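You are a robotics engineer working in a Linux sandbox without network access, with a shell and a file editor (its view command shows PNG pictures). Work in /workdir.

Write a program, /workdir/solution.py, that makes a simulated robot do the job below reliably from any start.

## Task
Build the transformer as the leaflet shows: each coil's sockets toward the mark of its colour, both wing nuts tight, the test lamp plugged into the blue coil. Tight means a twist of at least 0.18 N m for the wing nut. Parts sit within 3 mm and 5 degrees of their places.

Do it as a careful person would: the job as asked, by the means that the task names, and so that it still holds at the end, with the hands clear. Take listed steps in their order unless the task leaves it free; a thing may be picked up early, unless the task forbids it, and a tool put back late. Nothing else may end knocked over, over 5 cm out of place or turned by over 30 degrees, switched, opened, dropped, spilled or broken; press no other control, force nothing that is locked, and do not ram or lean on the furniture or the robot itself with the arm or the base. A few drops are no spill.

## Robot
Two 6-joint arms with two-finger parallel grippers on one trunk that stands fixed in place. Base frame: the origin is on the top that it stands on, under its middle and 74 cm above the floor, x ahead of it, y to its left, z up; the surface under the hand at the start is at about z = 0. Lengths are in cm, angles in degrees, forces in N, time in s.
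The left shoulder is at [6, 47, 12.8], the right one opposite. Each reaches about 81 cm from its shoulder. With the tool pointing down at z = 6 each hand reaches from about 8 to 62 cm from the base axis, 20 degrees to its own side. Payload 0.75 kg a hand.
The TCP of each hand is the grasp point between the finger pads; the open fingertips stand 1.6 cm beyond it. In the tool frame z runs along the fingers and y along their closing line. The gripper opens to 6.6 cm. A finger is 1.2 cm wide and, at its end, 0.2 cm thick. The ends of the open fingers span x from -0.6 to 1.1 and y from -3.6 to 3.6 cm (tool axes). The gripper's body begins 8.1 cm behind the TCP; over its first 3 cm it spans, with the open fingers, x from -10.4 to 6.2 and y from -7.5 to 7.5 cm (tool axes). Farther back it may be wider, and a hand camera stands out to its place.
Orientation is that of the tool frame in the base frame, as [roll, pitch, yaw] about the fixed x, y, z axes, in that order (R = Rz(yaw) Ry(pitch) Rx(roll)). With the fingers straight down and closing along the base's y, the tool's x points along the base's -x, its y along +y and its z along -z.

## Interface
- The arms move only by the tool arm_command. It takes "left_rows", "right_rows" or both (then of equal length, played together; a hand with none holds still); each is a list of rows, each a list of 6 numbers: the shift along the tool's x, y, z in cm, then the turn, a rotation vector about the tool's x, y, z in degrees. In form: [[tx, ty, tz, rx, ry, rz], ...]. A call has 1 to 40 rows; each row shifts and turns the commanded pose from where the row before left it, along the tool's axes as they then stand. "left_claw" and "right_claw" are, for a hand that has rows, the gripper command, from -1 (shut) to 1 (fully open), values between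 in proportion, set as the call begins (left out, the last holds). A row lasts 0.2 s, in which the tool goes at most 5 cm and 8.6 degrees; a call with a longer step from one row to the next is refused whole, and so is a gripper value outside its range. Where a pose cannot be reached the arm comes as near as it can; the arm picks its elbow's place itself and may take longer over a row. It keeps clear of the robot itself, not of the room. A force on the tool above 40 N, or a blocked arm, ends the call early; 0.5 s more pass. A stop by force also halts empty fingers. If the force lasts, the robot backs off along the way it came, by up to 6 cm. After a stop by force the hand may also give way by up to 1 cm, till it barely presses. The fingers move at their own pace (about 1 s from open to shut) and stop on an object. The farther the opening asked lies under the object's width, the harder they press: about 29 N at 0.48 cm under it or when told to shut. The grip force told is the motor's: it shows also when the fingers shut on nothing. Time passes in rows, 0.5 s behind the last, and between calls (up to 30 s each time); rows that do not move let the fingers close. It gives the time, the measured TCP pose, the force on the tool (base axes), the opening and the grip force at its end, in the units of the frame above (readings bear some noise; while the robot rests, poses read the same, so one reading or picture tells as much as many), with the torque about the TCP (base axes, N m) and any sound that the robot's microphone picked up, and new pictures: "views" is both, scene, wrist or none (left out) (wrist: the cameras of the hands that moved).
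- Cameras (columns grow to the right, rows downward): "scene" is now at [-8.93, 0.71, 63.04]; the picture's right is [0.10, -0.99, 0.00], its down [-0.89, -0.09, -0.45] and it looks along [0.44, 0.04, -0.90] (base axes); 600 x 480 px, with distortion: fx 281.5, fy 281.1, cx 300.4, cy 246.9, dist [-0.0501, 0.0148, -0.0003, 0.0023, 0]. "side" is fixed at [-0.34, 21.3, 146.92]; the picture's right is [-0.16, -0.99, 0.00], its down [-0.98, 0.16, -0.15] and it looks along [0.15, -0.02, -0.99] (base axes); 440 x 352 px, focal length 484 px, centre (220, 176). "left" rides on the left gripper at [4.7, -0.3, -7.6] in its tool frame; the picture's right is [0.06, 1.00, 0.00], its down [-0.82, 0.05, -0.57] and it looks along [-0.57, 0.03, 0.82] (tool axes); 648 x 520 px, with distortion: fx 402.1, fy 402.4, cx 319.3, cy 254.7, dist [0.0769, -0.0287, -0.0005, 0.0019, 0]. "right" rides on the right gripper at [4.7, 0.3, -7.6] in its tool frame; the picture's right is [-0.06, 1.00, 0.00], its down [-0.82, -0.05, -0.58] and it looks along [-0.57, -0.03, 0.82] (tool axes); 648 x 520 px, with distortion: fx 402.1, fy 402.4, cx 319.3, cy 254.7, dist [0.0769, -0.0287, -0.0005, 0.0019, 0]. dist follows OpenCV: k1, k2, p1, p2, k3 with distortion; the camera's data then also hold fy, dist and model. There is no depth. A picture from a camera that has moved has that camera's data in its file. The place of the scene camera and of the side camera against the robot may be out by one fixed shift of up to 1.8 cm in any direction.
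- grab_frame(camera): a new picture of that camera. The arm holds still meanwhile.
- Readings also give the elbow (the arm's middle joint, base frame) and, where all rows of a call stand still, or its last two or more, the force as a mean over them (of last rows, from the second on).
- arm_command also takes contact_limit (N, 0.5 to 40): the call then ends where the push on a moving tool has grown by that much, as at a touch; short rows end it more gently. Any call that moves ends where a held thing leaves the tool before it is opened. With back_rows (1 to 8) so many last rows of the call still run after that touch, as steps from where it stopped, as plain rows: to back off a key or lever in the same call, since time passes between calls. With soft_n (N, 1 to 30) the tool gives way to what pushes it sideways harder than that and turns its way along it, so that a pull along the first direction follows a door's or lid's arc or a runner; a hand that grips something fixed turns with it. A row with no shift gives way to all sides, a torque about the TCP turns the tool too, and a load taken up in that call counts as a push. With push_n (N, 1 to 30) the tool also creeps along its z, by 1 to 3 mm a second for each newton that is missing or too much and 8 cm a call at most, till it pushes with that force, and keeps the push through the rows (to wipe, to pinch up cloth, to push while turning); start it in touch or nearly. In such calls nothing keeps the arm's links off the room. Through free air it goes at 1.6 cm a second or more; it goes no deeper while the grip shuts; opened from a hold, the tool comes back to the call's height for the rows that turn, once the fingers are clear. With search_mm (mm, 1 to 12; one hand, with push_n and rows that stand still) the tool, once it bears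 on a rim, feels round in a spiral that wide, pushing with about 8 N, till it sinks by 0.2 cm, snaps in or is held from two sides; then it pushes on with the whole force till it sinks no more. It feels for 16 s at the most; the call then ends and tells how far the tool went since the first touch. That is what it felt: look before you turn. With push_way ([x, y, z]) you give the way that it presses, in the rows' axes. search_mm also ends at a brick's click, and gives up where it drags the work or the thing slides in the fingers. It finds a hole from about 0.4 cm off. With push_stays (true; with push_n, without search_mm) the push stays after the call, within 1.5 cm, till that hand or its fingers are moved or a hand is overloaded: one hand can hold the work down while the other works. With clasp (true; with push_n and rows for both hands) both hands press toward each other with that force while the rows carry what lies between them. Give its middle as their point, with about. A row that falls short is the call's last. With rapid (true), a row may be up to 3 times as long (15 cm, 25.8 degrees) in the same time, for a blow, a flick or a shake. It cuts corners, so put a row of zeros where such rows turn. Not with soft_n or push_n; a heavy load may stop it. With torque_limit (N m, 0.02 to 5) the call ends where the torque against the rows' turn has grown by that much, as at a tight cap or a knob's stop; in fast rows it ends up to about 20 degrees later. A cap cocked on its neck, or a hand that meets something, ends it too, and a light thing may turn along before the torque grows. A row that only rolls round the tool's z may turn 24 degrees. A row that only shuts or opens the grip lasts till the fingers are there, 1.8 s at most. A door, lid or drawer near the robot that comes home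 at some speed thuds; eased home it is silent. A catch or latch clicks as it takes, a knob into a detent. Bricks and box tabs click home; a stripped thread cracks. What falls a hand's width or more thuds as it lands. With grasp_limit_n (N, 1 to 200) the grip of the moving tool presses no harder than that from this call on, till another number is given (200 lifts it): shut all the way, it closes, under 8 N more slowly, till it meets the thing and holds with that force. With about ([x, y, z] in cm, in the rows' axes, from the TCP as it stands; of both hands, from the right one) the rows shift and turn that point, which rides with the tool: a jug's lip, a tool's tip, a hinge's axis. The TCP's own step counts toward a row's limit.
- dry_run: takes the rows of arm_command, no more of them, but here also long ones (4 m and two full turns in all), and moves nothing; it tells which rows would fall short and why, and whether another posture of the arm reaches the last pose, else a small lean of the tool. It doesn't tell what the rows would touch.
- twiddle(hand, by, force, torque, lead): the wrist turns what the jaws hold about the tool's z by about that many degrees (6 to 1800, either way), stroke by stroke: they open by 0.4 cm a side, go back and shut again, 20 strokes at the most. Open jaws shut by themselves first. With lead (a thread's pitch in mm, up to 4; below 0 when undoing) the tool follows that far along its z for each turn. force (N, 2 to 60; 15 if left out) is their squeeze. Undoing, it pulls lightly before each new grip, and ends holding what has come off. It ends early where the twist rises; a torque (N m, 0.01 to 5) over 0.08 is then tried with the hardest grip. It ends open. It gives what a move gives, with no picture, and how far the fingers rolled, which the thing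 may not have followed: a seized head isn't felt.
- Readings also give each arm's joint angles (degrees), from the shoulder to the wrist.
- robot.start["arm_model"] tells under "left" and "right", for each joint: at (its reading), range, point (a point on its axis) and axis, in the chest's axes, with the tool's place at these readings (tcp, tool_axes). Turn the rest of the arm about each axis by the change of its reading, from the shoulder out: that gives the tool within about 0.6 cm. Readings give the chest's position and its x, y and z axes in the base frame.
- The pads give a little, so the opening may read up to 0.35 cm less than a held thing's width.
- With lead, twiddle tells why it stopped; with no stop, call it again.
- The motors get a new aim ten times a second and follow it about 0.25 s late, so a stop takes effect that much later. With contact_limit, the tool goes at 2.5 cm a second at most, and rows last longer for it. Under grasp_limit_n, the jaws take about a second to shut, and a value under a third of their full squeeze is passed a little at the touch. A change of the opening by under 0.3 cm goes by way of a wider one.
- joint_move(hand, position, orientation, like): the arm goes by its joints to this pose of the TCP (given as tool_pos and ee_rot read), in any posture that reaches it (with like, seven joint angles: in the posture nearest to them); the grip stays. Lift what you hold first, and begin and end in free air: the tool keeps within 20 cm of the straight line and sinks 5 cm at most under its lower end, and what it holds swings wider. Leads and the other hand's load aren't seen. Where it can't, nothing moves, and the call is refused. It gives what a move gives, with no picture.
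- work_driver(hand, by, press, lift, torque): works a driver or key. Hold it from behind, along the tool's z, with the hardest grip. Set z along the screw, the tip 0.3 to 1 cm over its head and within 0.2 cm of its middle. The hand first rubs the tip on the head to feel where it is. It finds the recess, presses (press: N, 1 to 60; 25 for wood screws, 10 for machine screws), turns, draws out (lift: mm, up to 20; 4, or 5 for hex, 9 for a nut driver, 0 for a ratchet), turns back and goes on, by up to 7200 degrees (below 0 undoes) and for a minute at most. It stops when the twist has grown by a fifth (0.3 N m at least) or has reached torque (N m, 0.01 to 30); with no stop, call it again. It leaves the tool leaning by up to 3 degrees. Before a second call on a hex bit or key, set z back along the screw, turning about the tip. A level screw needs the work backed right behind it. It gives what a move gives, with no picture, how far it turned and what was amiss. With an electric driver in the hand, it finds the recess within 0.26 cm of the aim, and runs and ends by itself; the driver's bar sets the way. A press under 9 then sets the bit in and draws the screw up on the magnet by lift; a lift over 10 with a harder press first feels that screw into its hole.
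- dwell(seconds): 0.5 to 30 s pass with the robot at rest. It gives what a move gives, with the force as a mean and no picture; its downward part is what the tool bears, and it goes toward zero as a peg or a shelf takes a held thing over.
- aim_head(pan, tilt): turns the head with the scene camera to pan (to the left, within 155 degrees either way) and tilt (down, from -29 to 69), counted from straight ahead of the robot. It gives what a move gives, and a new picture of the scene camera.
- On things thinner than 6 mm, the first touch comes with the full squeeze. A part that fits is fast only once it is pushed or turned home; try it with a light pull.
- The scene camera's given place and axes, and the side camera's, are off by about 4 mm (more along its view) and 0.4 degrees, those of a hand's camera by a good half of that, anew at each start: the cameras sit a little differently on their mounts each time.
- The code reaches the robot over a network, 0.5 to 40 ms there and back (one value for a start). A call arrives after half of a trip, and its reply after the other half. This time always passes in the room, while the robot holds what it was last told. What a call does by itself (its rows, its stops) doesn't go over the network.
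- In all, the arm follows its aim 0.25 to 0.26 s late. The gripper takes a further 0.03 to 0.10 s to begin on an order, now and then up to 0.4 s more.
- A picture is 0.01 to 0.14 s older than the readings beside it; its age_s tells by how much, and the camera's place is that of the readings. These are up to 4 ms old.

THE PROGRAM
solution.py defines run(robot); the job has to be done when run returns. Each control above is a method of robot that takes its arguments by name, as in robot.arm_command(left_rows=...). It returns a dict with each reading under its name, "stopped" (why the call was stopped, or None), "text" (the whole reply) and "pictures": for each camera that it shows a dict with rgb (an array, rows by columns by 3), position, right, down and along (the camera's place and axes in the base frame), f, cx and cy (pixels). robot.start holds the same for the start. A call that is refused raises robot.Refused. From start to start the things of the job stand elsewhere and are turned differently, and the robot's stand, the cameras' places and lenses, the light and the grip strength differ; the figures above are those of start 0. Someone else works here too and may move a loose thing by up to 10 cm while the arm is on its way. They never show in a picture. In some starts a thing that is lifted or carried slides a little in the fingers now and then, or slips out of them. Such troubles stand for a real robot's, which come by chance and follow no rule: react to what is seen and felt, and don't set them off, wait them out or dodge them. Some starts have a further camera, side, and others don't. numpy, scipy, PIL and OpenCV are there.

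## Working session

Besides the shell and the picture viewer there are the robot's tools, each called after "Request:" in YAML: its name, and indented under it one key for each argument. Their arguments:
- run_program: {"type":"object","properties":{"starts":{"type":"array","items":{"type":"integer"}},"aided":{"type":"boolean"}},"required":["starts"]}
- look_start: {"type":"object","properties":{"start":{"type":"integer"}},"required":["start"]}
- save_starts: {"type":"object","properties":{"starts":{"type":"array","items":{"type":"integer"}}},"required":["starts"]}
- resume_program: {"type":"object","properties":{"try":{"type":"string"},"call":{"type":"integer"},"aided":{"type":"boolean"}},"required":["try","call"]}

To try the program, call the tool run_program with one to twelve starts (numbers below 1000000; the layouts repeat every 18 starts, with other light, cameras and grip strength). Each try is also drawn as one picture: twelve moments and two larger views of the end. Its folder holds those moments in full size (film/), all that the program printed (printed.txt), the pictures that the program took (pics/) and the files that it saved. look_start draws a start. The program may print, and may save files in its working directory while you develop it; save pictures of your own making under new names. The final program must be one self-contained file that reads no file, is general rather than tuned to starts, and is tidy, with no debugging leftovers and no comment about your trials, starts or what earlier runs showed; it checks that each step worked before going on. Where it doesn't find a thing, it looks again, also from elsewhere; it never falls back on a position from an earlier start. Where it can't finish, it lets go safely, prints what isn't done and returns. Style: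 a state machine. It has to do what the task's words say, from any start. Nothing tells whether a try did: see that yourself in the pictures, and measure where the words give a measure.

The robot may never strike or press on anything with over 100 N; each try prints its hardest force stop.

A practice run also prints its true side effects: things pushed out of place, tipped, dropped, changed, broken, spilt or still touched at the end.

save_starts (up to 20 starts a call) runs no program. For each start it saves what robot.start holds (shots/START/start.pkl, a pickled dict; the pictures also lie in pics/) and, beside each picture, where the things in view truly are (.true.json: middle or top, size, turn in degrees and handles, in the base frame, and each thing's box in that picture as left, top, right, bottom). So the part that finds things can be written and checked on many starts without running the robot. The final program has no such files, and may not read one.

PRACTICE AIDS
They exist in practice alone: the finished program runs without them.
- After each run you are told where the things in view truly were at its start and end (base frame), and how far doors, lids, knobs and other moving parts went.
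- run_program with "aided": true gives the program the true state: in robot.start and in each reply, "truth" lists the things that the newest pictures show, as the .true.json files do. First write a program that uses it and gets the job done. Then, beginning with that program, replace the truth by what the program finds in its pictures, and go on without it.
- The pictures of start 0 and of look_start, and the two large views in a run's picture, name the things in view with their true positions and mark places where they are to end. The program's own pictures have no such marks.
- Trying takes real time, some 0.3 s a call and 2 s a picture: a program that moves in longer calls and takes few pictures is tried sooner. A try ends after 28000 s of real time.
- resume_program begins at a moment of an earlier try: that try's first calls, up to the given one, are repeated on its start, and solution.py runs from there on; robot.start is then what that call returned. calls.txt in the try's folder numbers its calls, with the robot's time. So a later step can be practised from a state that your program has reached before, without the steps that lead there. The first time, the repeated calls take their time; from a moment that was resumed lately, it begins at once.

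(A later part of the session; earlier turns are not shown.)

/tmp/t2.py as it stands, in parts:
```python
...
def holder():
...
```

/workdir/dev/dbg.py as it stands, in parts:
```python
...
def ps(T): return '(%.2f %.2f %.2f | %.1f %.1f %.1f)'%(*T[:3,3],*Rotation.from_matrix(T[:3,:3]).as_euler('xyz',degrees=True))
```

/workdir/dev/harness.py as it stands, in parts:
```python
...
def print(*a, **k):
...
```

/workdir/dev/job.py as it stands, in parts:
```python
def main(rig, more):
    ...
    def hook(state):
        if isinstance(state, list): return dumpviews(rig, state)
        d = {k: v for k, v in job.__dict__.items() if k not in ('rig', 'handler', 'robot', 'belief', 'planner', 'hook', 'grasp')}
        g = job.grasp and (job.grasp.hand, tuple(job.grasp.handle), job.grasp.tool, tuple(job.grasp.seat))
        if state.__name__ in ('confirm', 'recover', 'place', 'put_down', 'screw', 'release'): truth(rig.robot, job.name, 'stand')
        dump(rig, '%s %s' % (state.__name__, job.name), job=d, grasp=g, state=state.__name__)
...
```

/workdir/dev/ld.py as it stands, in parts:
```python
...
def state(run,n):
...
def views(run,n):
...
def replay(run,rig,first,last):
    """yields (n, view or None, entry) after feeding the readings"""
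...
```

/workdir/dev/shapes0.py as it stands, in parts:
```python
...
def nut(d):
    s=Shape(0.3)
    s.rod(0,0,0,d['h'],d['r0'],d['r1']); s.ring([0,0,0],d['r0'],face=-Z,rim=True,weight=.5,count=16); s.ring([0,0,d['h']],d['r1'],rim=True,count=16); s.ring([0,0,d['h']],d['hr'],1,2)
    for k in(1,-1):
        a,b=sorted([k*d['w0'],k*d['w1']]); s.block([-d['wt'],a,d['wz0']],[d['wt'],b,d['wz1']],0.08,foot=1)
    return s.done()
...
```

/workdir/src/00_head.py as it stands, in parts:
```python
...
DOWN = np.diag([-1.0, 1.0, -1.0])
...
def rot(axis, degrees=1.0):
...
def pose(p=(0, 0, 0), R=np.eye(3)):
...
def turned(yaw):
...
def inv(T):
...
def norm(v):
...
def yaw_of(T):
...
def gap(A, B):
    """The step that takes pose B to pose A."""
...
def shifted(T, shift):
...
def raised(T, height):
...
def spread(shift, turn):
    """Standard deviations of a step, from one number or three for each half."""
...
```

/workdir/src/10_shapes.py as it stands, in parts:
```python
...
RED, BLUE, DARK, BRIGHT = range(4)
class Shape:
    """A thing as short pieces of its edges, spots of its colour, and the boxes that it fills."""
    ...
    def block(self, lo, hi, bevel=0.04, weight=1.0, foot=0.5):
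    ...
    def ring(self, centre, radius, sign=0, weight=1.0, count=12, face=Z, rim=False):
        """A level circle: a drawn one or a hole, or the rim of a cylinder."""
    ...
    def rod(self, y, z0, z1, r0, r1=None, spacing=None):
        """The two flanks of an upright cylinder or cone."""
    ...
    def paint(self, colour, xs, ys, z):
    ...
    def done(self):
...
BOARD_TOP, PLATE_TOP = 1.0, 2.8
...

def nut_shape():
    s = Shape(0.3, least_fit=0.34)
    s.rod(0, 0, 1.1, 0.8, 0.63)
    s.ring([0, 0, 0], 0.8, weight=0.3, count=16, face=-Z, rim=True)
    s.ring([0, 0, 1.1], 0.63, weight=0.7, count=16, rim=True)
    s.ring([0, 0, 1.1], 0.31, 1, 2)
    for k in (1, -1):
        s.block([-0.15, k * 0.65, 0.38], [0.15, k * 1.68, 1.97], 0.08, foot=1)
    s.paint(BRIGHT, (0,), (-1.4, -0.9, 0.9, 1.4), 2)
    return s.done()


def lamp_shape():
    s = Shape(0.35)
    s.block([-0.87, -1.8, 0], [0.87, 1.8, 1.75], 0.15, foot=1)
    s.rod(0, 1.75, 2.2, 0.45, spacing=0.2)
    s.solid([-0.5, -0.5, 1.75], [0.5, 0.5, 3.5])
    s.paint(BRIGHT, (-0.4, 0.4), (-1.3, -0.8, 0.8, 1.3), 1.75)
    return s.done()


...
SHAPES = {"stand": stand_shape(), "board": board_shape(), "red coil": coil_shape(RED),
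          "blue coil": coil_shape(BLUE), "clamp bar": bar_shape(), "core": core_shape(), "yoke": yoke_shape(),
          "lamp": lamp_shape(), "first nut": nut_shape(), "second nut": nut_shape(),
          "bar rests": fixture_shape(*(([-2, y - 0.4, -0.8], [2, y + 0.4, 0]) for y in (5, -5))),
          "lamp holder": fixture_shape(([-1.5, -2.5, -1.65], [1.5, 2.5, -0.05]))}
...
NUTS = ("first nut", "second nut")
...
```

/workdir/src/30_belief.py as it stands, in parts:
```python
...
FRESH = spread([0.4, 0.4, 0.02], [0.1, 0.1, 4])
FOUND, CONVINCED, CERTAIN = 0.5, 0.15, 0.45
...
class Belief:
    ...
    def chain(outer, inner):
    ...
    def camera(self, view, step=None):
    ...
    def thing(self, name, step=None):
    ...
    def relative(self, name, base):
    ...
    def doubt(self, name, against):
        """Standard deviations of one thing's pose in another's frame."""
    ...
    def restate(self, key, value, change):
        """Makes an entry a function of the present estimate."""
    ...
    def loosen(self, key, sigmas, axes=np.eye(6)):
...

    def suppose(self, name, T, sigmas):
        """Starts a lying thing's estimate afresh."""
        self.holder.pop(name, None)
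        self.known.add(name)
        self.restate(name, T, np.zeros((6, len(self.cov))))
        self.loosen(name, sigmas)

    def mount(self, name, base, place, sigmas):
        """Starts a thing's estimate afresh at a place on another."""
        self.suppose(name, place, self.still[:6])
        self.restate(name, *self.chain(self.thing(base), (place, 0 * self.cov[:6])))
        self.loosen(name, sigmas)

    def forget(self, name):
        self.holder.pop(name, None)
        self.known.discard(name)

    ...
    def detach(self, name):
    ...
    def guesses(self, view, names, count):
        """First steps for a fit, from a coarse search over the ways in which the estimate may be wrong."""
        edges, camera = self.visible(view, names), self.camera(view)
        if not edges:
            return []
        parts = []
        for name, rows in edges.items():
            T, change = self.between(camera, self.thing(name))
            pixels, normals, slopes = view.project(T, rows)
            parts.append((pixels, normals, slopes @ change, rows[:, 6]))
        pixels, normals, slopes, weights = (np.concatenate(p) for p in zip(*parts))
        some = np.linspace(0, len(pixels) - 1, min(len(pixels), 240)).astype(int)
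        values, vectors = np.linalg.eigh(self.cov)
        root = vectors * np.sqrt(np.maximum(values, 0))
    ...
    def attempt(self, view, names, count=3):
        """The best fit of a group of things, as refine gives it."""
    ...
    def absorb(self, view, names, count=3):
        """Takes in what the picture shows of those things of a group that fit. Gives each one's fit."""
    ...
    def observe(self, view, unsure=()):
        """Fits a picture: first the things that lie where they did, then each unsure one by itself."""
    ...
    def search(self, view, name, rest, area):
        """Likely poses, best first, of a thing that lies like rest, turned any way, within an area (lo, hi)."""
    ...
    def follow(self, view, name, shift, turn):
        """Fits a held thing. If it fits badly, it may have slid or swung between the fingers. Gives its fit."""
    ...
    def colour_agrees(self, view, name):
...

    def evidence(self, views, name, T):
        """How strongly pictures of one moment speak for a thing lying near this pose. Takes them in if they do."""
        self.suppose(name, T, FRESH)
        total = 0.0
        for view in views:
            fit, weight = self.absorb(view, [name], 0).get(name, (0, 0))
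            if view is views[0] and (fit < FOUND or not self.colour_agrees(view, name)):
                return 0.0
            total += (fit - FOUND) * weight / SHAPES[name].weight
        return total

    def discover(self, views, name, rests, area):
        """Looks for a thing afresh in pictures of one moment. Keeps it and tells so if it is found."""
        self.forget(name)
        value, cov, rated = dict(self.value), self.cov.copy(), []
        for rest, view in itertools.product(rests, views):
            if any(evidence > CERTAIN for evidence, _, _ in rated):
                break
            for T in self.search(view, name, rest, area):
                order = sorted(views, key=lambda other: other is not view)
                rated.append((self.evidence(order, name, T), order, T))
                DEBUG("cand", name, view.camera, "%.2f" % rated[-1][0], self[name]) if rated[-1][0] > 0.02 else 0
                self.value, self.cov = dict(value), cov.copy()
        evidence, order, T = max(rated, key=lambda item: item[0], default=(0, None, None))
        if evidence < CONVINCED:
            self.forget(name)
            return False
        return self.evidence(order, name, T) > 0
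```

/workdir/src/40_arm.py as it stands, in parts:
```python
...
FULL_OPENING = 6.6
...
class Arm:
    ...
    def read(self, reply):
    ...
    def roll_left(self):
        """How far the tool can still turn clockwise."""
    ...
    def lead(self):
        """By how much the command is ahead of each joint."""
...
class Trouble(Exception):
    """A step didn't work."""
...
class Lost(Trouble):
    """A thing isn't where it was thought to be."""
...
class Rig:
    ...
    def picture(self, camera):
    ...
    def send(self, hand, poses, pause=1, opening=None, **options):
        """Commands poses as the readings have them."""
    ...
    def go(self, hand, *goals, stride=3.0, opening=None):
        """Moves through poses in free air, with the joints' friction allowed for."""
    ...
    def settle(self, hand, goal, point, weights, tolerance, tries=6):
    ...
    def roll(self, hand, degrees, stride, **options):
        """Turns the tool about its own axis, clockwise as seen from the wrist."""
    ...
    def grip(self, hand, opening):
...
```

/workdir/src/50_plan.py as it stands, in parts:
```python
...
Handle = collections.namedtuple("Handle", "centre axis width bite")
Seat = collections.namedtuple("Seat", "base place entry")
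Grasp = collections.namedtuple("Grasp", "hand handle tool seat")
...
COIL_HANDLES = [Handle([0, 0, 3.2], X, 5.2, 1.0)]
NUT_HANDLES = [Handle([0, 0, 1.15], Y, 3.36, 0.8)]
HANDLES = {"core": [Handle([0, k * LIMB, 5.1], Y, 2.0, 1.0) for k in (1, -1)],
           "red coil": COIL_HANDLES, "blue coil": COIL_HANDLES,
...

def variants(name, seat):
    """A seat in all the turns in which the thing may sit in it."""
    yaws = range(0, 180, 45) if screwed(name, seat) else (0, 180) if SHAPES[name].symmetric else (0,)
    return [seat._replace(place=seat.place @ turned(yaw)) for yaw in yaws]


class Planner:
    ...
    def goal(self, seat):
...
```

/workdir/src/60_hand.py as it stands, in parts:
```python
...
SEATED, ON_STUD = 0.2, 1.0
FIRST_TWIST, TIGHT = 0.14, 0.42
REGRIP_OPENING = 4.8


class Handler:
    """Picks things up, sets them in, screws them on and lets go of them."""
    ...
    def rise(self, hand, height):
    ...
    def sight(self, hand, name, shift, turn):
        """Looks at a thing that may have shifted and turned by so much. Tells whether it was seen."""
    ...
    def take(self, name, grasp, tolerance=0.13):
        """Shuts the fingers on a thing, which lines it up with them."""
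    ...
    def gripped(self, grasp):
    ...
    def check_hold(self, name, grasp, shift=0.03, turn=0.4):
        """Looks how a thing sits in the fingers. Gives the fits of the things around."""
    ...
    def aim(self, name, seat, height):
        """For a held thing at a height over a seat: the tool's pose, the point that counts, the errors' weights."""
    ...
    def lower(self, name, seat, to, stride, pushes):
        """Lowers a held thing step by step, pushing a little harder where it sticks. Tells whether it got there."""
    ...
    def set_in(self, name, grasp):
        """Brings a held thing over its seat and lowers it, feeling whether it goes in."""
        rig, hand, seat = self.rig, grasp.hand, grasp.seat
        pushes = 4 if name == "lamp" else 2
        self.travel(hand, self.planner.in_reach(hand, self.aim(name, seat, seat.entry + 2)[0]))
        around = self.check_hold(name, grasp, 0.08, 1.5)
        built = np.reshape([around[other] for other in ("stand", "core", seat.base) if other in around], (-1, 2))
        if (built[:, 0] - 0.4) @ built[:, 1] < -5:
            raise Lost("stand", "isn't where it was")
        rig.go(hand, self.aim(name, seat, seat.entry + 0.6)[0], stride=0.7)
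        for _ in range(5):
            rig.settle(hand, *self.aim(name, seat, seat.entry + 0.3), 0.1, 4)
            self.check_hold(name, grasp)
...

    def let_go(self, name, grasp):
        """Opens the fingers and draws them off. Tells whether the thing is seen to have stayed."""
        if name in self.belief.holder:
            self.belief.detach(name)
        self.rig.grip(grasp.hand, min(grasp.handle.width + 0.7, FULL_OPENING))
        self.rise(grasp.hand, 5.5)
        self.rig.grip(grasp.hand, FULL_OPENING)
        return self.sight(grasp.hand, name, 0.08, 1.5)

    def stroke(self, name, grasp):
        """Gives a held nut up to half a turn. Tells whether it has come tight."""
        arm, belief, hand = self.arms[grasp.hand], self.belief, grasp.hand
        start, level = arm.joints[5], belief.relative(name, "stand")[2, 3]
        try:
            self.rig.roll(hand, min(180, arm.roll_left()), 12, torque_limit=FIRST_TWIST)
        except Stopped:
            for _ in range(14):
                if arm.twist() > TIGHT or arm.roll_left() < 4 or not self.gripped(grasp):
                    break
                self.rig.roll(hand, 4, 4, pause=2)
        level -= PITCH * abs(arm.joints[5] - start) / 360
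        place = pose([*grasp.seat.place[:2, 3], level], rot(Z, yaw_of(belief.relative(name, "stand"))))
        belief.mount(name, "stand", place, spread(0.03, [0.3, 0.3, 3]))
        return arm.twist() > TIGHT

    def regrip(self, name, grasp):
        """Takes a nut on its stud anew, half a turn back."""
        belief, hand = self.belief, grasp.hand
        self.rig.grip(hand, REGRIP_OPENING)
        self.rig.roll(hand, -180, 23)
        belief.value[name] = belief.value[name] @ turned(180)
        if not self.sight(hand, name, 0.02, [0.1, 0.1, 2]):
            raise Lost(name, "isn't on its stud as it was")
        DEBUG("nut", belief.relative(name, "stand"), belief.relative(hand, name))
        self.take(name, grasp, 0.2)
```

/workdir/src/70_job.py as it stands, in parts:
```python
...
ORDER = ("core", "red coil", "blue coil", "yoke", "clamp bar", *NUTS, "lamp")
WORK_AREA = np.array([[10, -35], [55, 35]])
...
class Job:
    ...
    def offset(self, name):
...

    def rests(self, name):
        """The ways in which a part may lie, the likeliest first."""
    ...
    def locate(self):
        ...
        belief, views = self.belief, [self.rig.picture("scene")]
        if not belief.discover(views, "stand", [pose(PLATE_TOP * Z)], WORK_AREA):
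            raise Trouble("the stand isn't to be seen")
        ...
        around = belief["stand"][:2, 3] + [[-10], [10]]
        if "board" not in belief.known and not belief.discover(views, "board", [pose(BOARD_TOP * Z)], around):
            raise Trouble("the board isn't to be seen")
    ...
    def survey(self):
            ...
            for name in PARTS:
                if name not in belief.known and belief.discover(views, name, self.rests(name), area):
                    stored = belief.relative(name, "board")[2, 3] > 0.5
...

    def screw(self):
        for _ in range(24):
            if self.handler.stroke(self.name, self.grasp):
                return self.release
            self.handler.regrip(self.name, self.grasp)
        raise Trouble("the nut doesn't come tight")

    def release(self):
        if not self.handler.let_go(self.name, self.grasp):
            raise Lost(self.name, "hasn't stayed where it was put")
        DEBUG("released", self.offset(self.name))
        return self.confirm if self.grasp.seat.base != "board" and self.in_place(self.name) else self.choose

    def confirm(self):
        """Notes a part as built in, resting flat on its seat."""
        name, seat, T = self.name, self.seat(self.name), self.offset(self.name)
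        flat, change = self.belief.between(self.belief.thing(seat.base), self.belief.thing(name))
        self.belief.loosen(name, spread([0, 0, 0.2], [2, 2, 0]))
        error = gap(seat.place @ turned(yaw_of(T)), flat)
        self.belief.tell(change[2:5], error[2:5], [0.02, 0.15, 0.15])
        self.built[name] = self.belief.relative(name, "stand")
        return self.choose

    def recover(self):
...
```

View /tmp/m.png

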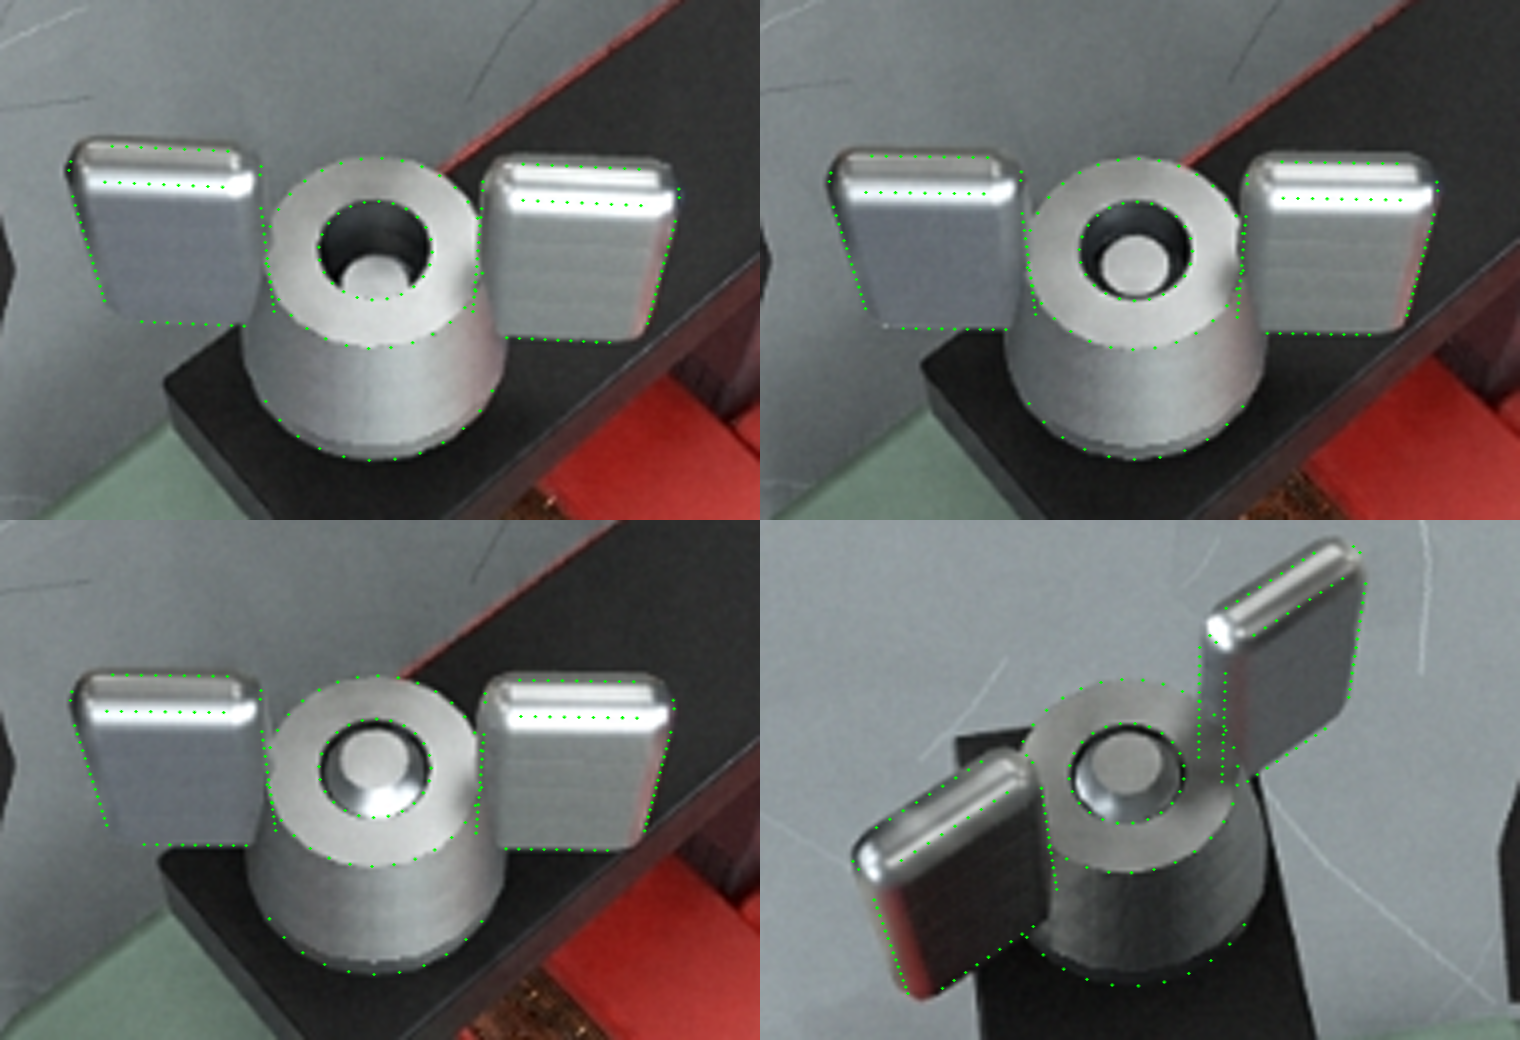

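```bash
cd /workdir && python - <<'E'
import re
p='src/10_shapes.py'; s=open(p).read()
old=s[s.index('def nut_shape'):s.index('def lamp_shape')]
new='''def nut_shape():
    s = Shape(0.3, least_fit=0.34)
    s.rod(0, 0, 1.19, 0.81, 0.65)
    s.ring([0, 0, 0.03], 0.81, weight=0.4, count=16, face=-Z, rim=True)
    s.ring([0, 0, 1.19], 0.65, count=16, rim=True)
    s.ring([0, 0, 1.19], 0.335, 1, 2)
    for k in (1, -1):
        s.block([-0.15, k * 0.6, 0.35], [0.15, k * 1.7, 2.02], 0.125, foot=1)
    s.paint(BRIGHT, (0,), (-1.4, -0.9, 0.9, 1.4), 2)
    return s.done()


'''
open(p,'w').write(s.replace(old,new))
E
cat > /tmp/n3.py <<'E'
exec(open('/workdir/dev/ld.py').read())
name='first nut'
for first,last in ((279,314),(332,349)):
    rig=state('016',first); b=rig.belief; b.loosen(name,spread([.3,0,.3],[0,3,0]))
    for n,v,e in replay('016',rig,first,last):
        if v:
            f=b.follow(v,name,.03,.4); g=b.observe(v)
            print(n,np.round(f[name],2),ps(b.value[name]),ps(inv(pose([0,7.8,9.4]))@b.relative(name,'stand')))
for first,last,h in ((249,253,'right'),(266,271,'left'),(324,328,'left'),(437,442,'left'),(454,459,'left')):
    rig=state('016',first); b=rig.belief
    for n,v,e in replay('016',rig,first,last):
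        if v:
            b.loosen(name,spread([.3,.3,.02],[.1,.1,3])); f=b.observe(v,[name]); print(n,np.round(f[name],2),ps(b[name]),ps(b.relative(name,h)))
E
OPENBLAS_NUM_THREADS=1 python /tmp/n3.py;  python dev/mont.py /tmp/m.png 3 n .5 runs/016_start3/o0440l.jpg runs/016_start3/o0459l.jpg runs/016_start3/o0437l.jpg
```

```text
281 [ 0.81 65.3 ] (-0.02 0.00 2.24 | 179.7 1.2 0.0) (0.14 -0.29 2.13 | -0.3 -1.2 135.0)
283 [ 0.83 63.3 ] (-0.03 0.01 2.25 | 179.5 1.3 -0.2) (0.11 -0.13 1.19 | -0.2 -0.0 134.9)
287 [ 0.83 62.3 ] (-0.03 0.02 2.26 | 179.1 2.2 -0.3) (0.20 -0.17 1.13 | -0.4 0.0 135.0)
288 [ 0.84 62.3 ] (-0.02 0.02 2.27 | 178.9 2.6 -0.4) (0.19 -0.17 1.13 | -0.6 -0.4 135.1)
297 [ 0.83 62.3 ] (-0.01 0.02 2.26 | 178.9 2.9 -0.4) (0.18 -0.12 1.14 | -0.2 0.5 135.5)
298 [ 0.84 62.3 ] (-0.00 0.02 2.26 | 178.9 3.1 -0.5) (0.17 -0.12 1.15 | -0.3 0.3 135.6)
306 [ 0.79 62.3 ] (-0.01 0.03 2.27 | 178.8 3.2 -0.5) (0.16 -0.08 1.14 | -1.6 0.4 136.0)
307 [ 0.79 62.3 ] (-0.01 0.03 2.27 | 178.6 3.3 -0.7) (0.17 -0.08 1.13 | -1.7 0.3 136.2)
310 [ 0.8 62.3] (-0.01 0.03 2.27 | 178.7 3.4 -0.7) (0.17 -0.10 1.12 | -1.7 -0.0 136.5)
311 [ 0.8 62.4] (-0.01 0.03 2.28 | 178.6 3.4 -0.7) (0.18 -0.10 1.11 | -1.8 -0.1 136.5)
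314 [ 0.79 62.3 ] (-0.01 0.03 2.28 | 178.6 3.5 -0.7) (0.18 -0.09 1.10 | -1.8 -0.2 136.5)
334 [ 0.86 56.  ] (0.13 0.03 2.14 | 178.5 2.3 -1.3) (0.05 0.13 2.78 | -0.2 -3.1 135.1)
337 [ 0.85 59.6 ] (0.13 0.02 2.16 | 178.8 2.5 -1.3) (0.02 -0.04 1.07 | -0.4 -3.8 136.4)
349 [ 0.8 56. ] (0.17 0.02 2.16 | 178.8 2.5 -1.4) (-0.03 0.05 0.56 | -0.1 -2.1 137.0)
251 [ 0.77 54.7 ] (20.30 -16.09 0.98 | 0.0 0.0 109.9) (-1.08 -0.00 7.09 | 180.0 -10.2 0.8)
253 [ 0.6 63.3] (20.33 -16.10 0.97 | 0.0 0.1 110.9) (-0.34 -0.05 2.56 | -179.8 -10.1 -0.8)
269 [ 0.77 84.5 ] (35.12 0.35 1.03 | 0.4 0.2 134.2) (-0.02 0.92 7.21 | 179.2 0.9 -0.0)
271 [ 0.83 84.4 ] (35.13 0.34 1.00 | -0.1 -0.2 134.5) (0.06 0.54 2.76 | 178.4 1.0 -0.8)
326 [ 0.78 70.  ] (25.06 12.81 0.92 | -0.1 0.6 135.0) (-0.00 0.05 7.19 | 179.8 0.5 -0.8)
328 [ 0.77 83.4 ] (25.04 12.82 0.92 | 0.1 0.1 134.6) (0.01 0.06 2.52 | -179.9 1.2 -0.0)
440 [ 0.42 62.7 ] (18.76 20.91 0.99 | 0.0 0.0 6.5) (0.51 -0.07 7.09 | -180.0 -0.4 -5.3)
442 [ 0.38 73.6 ] (18.88 20.04 0.98 | 0.0 0.0 9.8) (0.38 1.09 2.59 | 179.9 -0.3 -7.9)
457 [ 0.46 70.  ] (18.60 21.05 0.98 | -0.0 -0.0 0.2) (-0.04 0.02 6.96 | 179.4 -0.1 0.0)
459 [ 0.37 69.7 ] (18.97 21.09 0.98 | -0.0 -0.1 -0.0) (0.17 -0.33 2.59 | 179.9 -0.1 0.1)
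```

View /tmp/m.png

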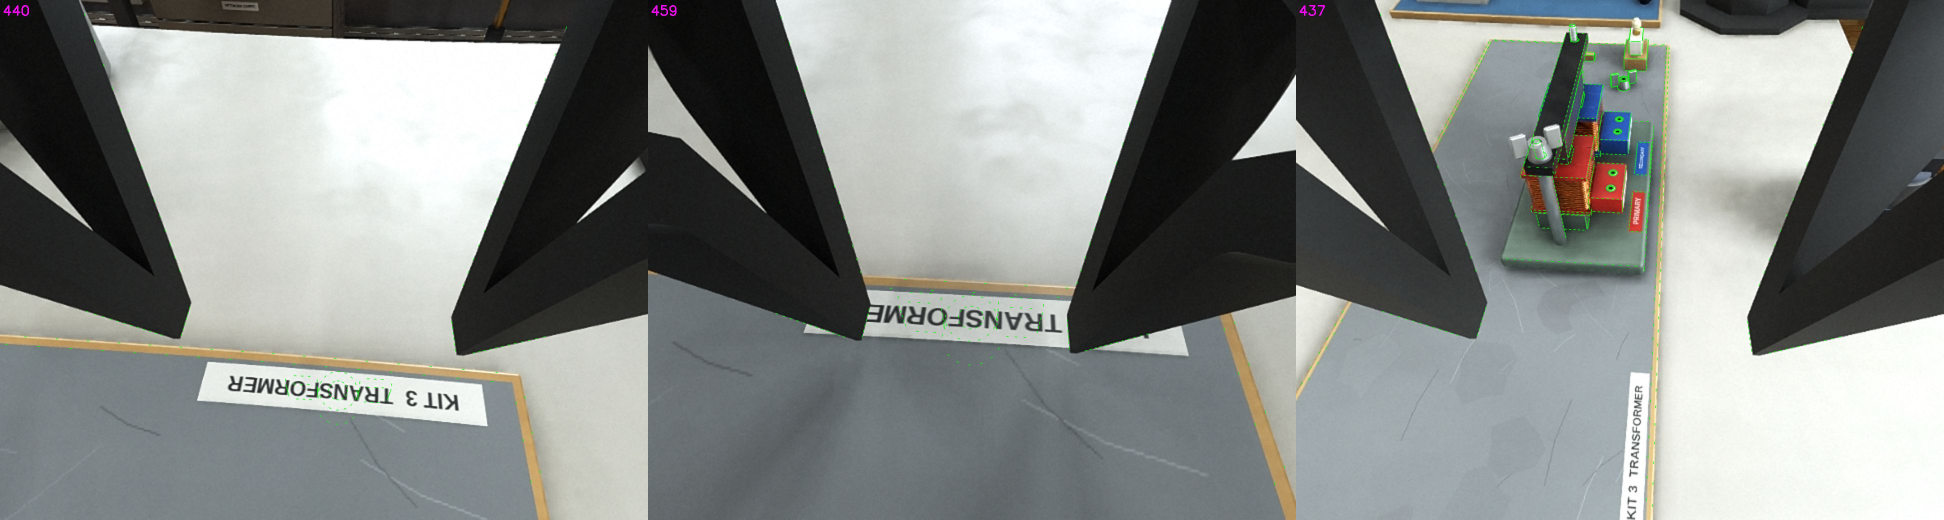

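```bash
cd /workdir && python - <<'E'
exec(open('/workdir/dev/ld.py').read())
rig=state('016',349)
for h,a in rig.arms.items(): print(h,a.limits,a.joints,a.roll_left())
E
python - <<'E'
def sub(p,old,new):
    s=open(p).read(); assert s.count(old)==1,(p,old,s.count(old)); open(p,'w').write(s.replace(old,new))
def between(p,a,b,new):
    s=open(p).read(); i=s.index(a); j=s.index(b,i) if b else len(s); open(p,'w').write(s[:i]+new+s[j:])
p='/workdir/src/30_belief.py'
between(p,'    def suppose(','    def forget(','''    def mount(self, name, base, place, sigmas):
        """Starts a lying thing's estimate afresh, at a place on another thing or, without one, in the base frame."""
        fixed = place, np.zeros((6, len(self.cov)))
        self.holder.pop(name, None)
        self.known.add(name)
        self.restate(name, *(self.chain(self.thing(base), fixed) if base else fixed))
        self.loosen(name, sigmas)

''')
between(p,'    def evidence(',None,'''    def evidence(self, views, name, guess):
        """How strongly pictures of one moment speak for a guess (as mount takes it). Takes them in if they do."""
        self.mount(name, *guess)
        total = 0.0
        for view in views:
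            fit, weight = self.absorb(view, [name], 0).get(name, (0, 0))
            if view is views[0] and (fit < FOUND or not self.colour_agrees(view, name)):
                return 0.0
            total += (fit - FOUND) * weight / SHAPES[name].weight
        return total

    def discover(self, views, name, guesses=(), rests=(), area=None, least=CONVINCED):
        """Looks for a thing afresh: at some guesses, then over an area. Keeps it and tells so if it is found."""
        self.forget(name)
        value, cov, rated = dict(self.value), self.cov.copy(), [(0, None, None)]

        def rate(guess, first):
            order = sorted(views, key=lambda other: other is not first)
            rated.append((self.evidence(order, name, guess), order, guess))
            DEBUG("cand", name, first.camera, "%.2f" % rated[-1][0], self[name]) if rated[-1][0] > 0.1 else 0
            self.value, self.cov = dict(value), cov.copy()

        for guess in guesses:
            rate(guess, min(views, key=lambda view: norm((self.camera(view)[0] - self[guess[0]] @ guess[1])[:3, 3])))
        for rest, view in itertools.product(rests, views):
            if all(evidence < CERTAIN for evidence, _, _ in rated):
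                for T in self.search(view, name, rest, area):
                    rate((None, T, FRESH), view)
        evidence, order, guess = max(rated, key=lambda item: item[0])
        if evidence < least:
            self.forget(name)
            return False
        return self.evidence(order, name, guess) > 0
''')
sub(p,'''        if not edges:
            return []
''','''        if not edges or not count:
            return [self.still] * bool(edges)
''')
p='/workdir/src/50_plan.py'
sub(p,'NUT_HANDLES = [Handle([0, 0, 1.15], Y, 3.36, 0.8)]\n','NUT_HANDLES = [Handle([0, 0, 1.15], Y, 3.4, 0.8)]\nHUB = Handle([0, 0, 0.6], X, 1.5, 0.25)\n')
sub(p,'''def variants(name, seat):
    """A seat in all the turns in which the thing may sit in it."""
    yaws = range(0, 180, 45) if''','''def variants(name, seat, step=45):
    """A seat in all the turns in which the thing may sit in it."""
    yaws = range(0, 180, step) if''')
p='/workdir/src/60_hand.py'
sub(p,'''REGRIP_OPENING = 4.8
''','''REGRIP_OPENING = 4.8
FEELS = 0.12 * np.array([[0, 0], [0, 0], [1, 0], [-1, 0], [0, 1], [0, -1], [2, 0], [-2, 0]])
''')
between(p,'        rig.go(hand, self.aim(name, seat, seat.entry + 0.6)[0], stride=0.7)\n        for _','    def let_go','''        axes, height = rot(Z, yaw_of(self.belief.relative(hand, seat.base) @ pose(R=DOWN)))[:, :2], seat.entry
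        for feel in FEELS:
            tried = seat._replace(place=shifted(seat.place, axes @ feel))
            rig.go(hand, self.aim(name, tried, height + 0.6)[0], stride=0.7)
            rig.settle(hand, *self.aim(name, tried, height + 0.3), 0.1, 4)
            self.check_hold(name, grasp)
            rig.settle(hand, *self.aim(name, tried, height + 0.25), 0.05)
            DEBUG("hover", inv(self.planner.goal(seat)) @ self.belief[name], self.belief.doubt(name, seat.base))
            if self.lower(name, tried, seat.entry - 0.35, 0.35, pushes):
                self.lower(name, seat, 0.03, 0.6, 1 if name in NUTS else pushes)
            self.check_hold(name, grasp, 0.05, 1)
            DEBUG("end", inv(self.planner.goal(seat)) @ self.belief[name])
            if self.level(name, seat) < (ON_STUD if name in NUTS else SEATED):
                return
            height = max(self.level(name, seat), seat.entry)
        raise Trouble(f"the {name} doesn't go in")

''')
between(p,'    def let_go',None,'''    def let_go(self, name, grasp):
        """Opens the fingers and draws them off."""
        if name in self.belief.holder:
            self.belief.detach(name)
        self.rig.grip(grasp.hand, min(grasp.handle.width + 0.7, FULL_OPENING))
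        self.rise(grasp.hand, 5.5)
        self.rig.grip(grasp.hand, FULL_OPENING)

    def sight_on_stud(self, name, grasp):
        """Looks at a nut on its stud, which may have turned any way."""
        belief, view = self.belief, self.rig.picture(grasp.hand)
        level = np.clip(self.level(name, grasp.seat), 0, ON_STUD)
        belief.observe(view, [name])
        guesses = [("stand", raised(seat.place, level), spread([0.03, 0.03, 0.1], [0.5, 0.5, 6]))
                   for seat in variants(name, grasp.seat, 12)]
        if not belief.discover([view], name, guesses, least=0.05):
            raise Lost(name, "isn't on its stud")
        DEBUG("nut", belief.relative(name, "stand"), belief.relative(grasp.hand, name))

    def stroke(self, name, grasp):
        """Gives a held nut up to half a turn. Tells whether it met resistance."""
        try:
            self.rig.roll(grasp.hand, min(180, self.arms[grasp.hand].roll_left()), 12, torque_limit=FIRST_TWIST)
        except Stopped:
            return True
        return False

    def regrip(self, name, grasp, degrees):
        """Lets go of a nut on its stud, turns the hand by so much and takes the nut anew."""
        belief, hand = self.belief, grasp.hand
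        belief.detach(name)
        self.rig.grip(hand, REGRIP_OPENING)
        self.rig.roll(hand, degrees, 23)
        self.sight_on_stud(name, grasp)
        if abs(gap(belief[name] @ grasp.tool, belief[hand])[5]) > 90:
            belief.value[name] = belief.value[name] @ turned(180)
        self.take(name, grasp, 0.2)

    def tighten(self, name, grasp):
        """Takes a nut by its hub, where the fingers can't slip past its wings, and twists it. Gives the twist."""
        arm, hub = self.arms[grasp.hand], grasp._replace(handle=HUB, tool=turned(90) @ grasp.tool)
        self.regrip(name, hub, -90 if arm.roll_left() < 200 else 90)
        if self.level(name, grasp.seat) > SEATED:
            raise Trouble(f"the {name} binds before it is down")
        while arm.twist() < TIGHT and arm.roll_left() > 5 and self.gripped(hub):
            self.rig.roll(grasp.hand, 5, 5, pause=2)
        twist = arm.twist()
        self.rig.send(grasp.hand, [arm.command @ turned(-arm.lead()[5] * np.sign(arm.jacobian[3:, 5] @ arm.reading[:3, 2]))])
        return twist
''')
p='/workdir/src/70_job.py'
sub(p,'belief.discover(views, "stand", [pose(PLATE_TOP * Z)], WORK_AREA)','belief.discover(views, "stand", (), [pose(PLATE_TOP * Z)], WORK_AREA)')
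sub(p,'belief.discover(views, "board", [pose(BOARD_TOP * Z)], around)','belief.discover(views, "board", (), [pose(BOARD_TOP * Z)], around)')
sub(p,'belief.discover(views, name, self.rests(name), area)','belief.discover(views, name, self.guesses(name), self.rests(name), area)')
sub(p,'''    def rests(self, name):''','''    def guesses(self, name):
        """The ways in which a part that has been handled may sit in its seat."""
        if ORDER.index(name) > ORDER.index(self.name) or not self.grasp or self.seat(name).base not in self.belief.known:
            return []
        sigmas = spread([0.05, 0.05, 0.15], [1, 1, 5])
        return [(seat.base, raised(seat.place, level), sigmas) for seat in variants(name, self.seat(name), 12)
                for level in ((0.1, 0.45) if name in NUTS else (0,))]

    def rests(self, name):''')
between(p,'    def screw(self):','    def confirm(self):','''    def screw(self):
        for _ in range(24):
            if self.handler.stroke(self.name, self.grasp):
                return self.tighten
            self.handler.regrip(self.name, self.grasp, -180)
        raise Trouble(f"the {self.name} doesn't run down")

    def tighten(self):
        twist = self.handler.tighten(self.name, self.grasp)
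        if twist < TIGHT:
            raise Trouble(f"the {self.name} doesn't come tight")
        self.handler.let_go(self.name, self.grasp)
        self.handler.sight_on_stud(self.name, self.grasp)
        return self.confirm

    def release(self):
        self.handler.let_go(self.name, self.grasp)
        if not self.handler.sight(self.grasp.hand, self.name, 0.08, 1.5):
            raise Lost(self.name, "hasn't stayed where it was put")
        DEBUG("released", self.offset(self.name))
        return self.choose

''')
sub('/workdir/src/10_shapes.py','Shape(0.3, least_fit=0.34)','Shape(0.3)')
sub('/workdir/dev/job.py',"'screw', 'release')","'screw', 'release', 'tighten')")
E
cat > /tmp/n4.py <<'E'
exec(open('/workdir/dev/ld.py').read())
DEBUG=lambda *a:0
from types import SimpleNamespace as NS
name='first nut'; rig=state('016',349); b=rig.belief; H=Handler(rig); g=rig.more['grasp']; g=Grasp(g[0],Handle(*g[1]),g[2],Seat(*g[3])); b.detach(name)
for n,v,e in replay('016',rig,349,425):
    if v:
        rig.picture=lambda c:v; t=time.time(); H.sight_on_stud(name,g); print(n,ps(b.relative(name,'stand')),np.round(b.attempt(v,[name],0)[2][name],2),'%.1fs'%(time.time()-t))
rig=state('016',437); b=rig.belief; vs=views('016',432); 
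rig=state('016',427); b=rig.belief
for n,v,e in replay('016',rig,427,432):
    if v: b.observe(v)
DEBUG=lambda *a:print(*[ps(v) if getattr(v,'shape',0)==(4,4) else v for v in a])
t=time.time(); print(b.discover(vs,name,[('stand',raised(s.place,l),spread([.05,.05,.15],[1,1,5])) for s in variants(name,g.seat,12) for l in (.1,.45)]),ps(b.relative(name,'stand')),time.time()-t)
E
OPENBLAS_NUM_THREADS=1 python /tmp/n4.py
```

```text
left [[-175. -104.    2. -175. -105. -175.]
 [ 175.   70.  178.  175.  126.  175.]] [63.5 20.8 76.6  0.9 81.2 19.9] 188.9
right [[-175. -104.    2. -175. -105. -175.]
 [ 175.   70.  178.  175.  126.  175.]] [ 22.6 -22.6 110.    1.1  91.  -65.8] 234.8
353 (-0.02 7.82 10.00 | 0.2 -0.3 136.0) [ 0.84 76.4 ] 0.5s
358 (-0.01 7.81 9.92 | -0.1 -0.3 136.5) [ 0.84 76.4 ] 0.5s
363 (-0.01 7.80 9.85 | 0.1 -0.3 136.6) [ 0.83 76.4 ] 0.4s
368 (-0.01 7.80 9.79 | 0.0 -0.3 137.1) [ 0.84 76.4 ] 0.5s
373 (-0.01 7.81 9.74 | 0.0 -0.4 137.6) [ 0.87 72.8 ] 0.5s
378 (-0.01 7.81 9.70 | -0.0 -0.3 138.1) [ 0.9 70.1] 0.6s
383 (-0.01 7.80 9.64 | 0.1 -0.3 137.9) [ 0.89 71.9 ] 0.5s
388 (-0.01 7.80 9.58 | 0.1 -0.3 138.2) [ 0.9 70.1] 0.4s
393 (-0.01 7.80 9.53 | 0.3 -0.4 138.1) [ 0.89 75.5 ] 0.4s
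398 (-0.01 7.80 9.47 | 0.1 -0.3 137.8) [ 0.89 76.4 ] 0.4s
403 (-0.00 7.80 9.43 | 0.2 -0.3 137.7) [ 0.85 76.4 ] 0.4s
408 (-0.01 7.80 9.38 | 0.2 -0.3 138.0) [ 0.82 75.5 ] 0.5s
425 (0.00 7.78 9.40 | 0.3 0.3 -61.3) [ 0.74 75.  ] 0.4s
cand first nut left 0.14 (26.06 5.80 12.27 | -0.6 0.3 120.1)
cand first nut left 0.11 (26.06 5.81 12.27 | -0.8 0.2 120.2)
cand first nut left 0.12 (26.06 5.79 12.26 | 0.4 -0.3 -61.9)
cand first nut left 0.15 (26.06 5.79 12.26 | 0.4 -0.2 -61.5)
cand first nut left 0.15 (26.06 5.80 12.26 | 0.4 -0.1 -60.9)
cand first nut left 0.14 (26.06 5.80 12.27 | 0.5 -0.1 -60.8)
cand first nut left 0.15 (26.06 5.80 12.26 | 0.5 -0.1 -60.4)
cand first nut left 0.14 (26.06 5.80 12.27 | 0.6 -0.1 -60.4)
True (0.02 7.87 9.47 | 0.5 -0.1 -60.4) 0.6745519638061523
```

```bash
cd /workdir && cat > dev/ed.py <<'E'
import glob
def P(p): return glob.glob(f'/workdir/src/{p}*.py')[0]
def sub(p,old,new):
    p=P(p); s=open(p).read(); assert s.count(old)==1,(p,old,s.count(old)); open(p,'w').write(s.replace(old,new))
def between(p,a,b,new):
    p=P(p); s=open(p).read(); i=s.index(a); j=s.index(b,i) if b else len(s); open(p,'w').write(s[:i]+new+s[j:])
E
PYTHONPATH=dev python - <<'E'
from ed import *
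sub('30',', area=None, least=CONVINCED):',', area=None):')
sub('30','if evidence < least:','if evidence < CONVINCED:')
sub('30','''        def rate(guess, first):
            order = sorted(views, key=lambda other: other is not first)
            rated.append((self.evidence(order, name, guess), order, guess))''','''        def rate(guess, first, credit=0.0):
            order = sorted(views, key=lambda other: other is not first)
            rated.append((self.evidence(order, name, guess) + credit, order, guess))''')
sub('30','''            rate(guess, min(views, key=lambda view: norm((self.camera(view)[0] - self[guess[0]] @ guess[1])[:3, 3])))''','''            where = self[guess[0]] @ guess[1]
            rate(guess, min(views, key=lambda view: norm(gap(self.camera(view)[0], where)[:3])), 0.1)''')
sub('30','> 0.1 else 0','> 0.12 and len(views) > 1 else 0')
sub('60',', guesses, least=0.05)',', guesses)')
between('60','        twist = arm.twist()\n',None,'        return arm.twist()\n')
E
python dev/mk.py job 015 249
```

```text
1701 lines
```

Request:
resume_program:
  try: "015_start3"
  call: 249
  aided: true

```text
start 3: the program ran to its end; ended at 757 s after 285 calls; force stops 0; side effects: none; picture: runs/017_start3/film.png
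truly, at the start (base frame, cm): iron core middle [35.6, 19.5, 4.6], turned -90.0 degrees; red coil middle [24.5, 22.8, 3.1], turned -82.0 degrees; blue coil middle [24.8, 14.1, 3.1], turned -96.0 degrees; iron yoke middle [38.4, -27.5, 2.0], turned -4.0 degrees; clamp bar middle [29.8, -22.5, 2.2], turned -90.0 degrees; wing nut middle [20.9, -16.0, 2.0], turned -160.0 degrees; wing nut middle [23.3, -21.2, 2.0], turned -160.0 degrees; test lamp middle [22.1, -27.5, 3.8], turned -90.0 degrees; core stand middle [25.3, -2.0, 7.2], turned -90.0 degrees; grey work board middle [30.6, -2.0, 1.3], turned -90.0 degrees; red banana plug middle [22.0, 36.0, 0.6], turned 94.0 degrees; red patch lead middle [37.0, 38.0, 0.2]; knurled nut middle [21.9, -44.5, 1.7], turned 180.0 degrees; red banana plug middle [22.0, 40.0, 0.6], turned 117.0 degrees; transformer leaflet middle [60.6, 36.5, 13.3], turned -90.0 degrees; air duct middle [52.3, -45.0, 1.7], turned 0.0 degrees
truly, at the end (base frame, cm): iron core middle [26.6, -2.1, 6.4], turned 90.0 degrees; red coil middle [25.2, 1.7, 6.9], turned -90.0 degrees; blue coil middle [25.3, -5.7, 6.9], turned -91.0 degrees; iron yoke middle [26.6, -2.0, 10.4], turned 90.0 degrees; clamp bar middle [26.6, -2.0, 11.8], turned 89.0 degrees; wing nut middle [26.6, 5.8, 13.2], turned -171.0 degrees; wing nut middle [26.6, -9.8, 13.2], turned 102.0 degrees; test lamp middle [22.5, -5.7, 7.7], turned -91.0 degrees; red banana plug middle [22.0, 36.0, 0.6], turned 94.0 degrees; red patch lead middle [37.0, 38.0, 0.2]; knurled nut middle [21.9, -44.5, 1.7], turned 180.0 degrees; red banana plug middle [22.0, 40.0, 0.6], turned 117.0 degrees; yellow banana plug middle [22.0, 42.4, 0.6], turned -95.0 degrees; yellow patch lead middle [37.0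, 44.4, 0.2]; yellow banana plug middle [22.0, 46.4, 0.6], turned 91.0 degrees; repair board middle [40.1, -50.5, 0.5], turned 0.0 degrees
The transformer is built.
```

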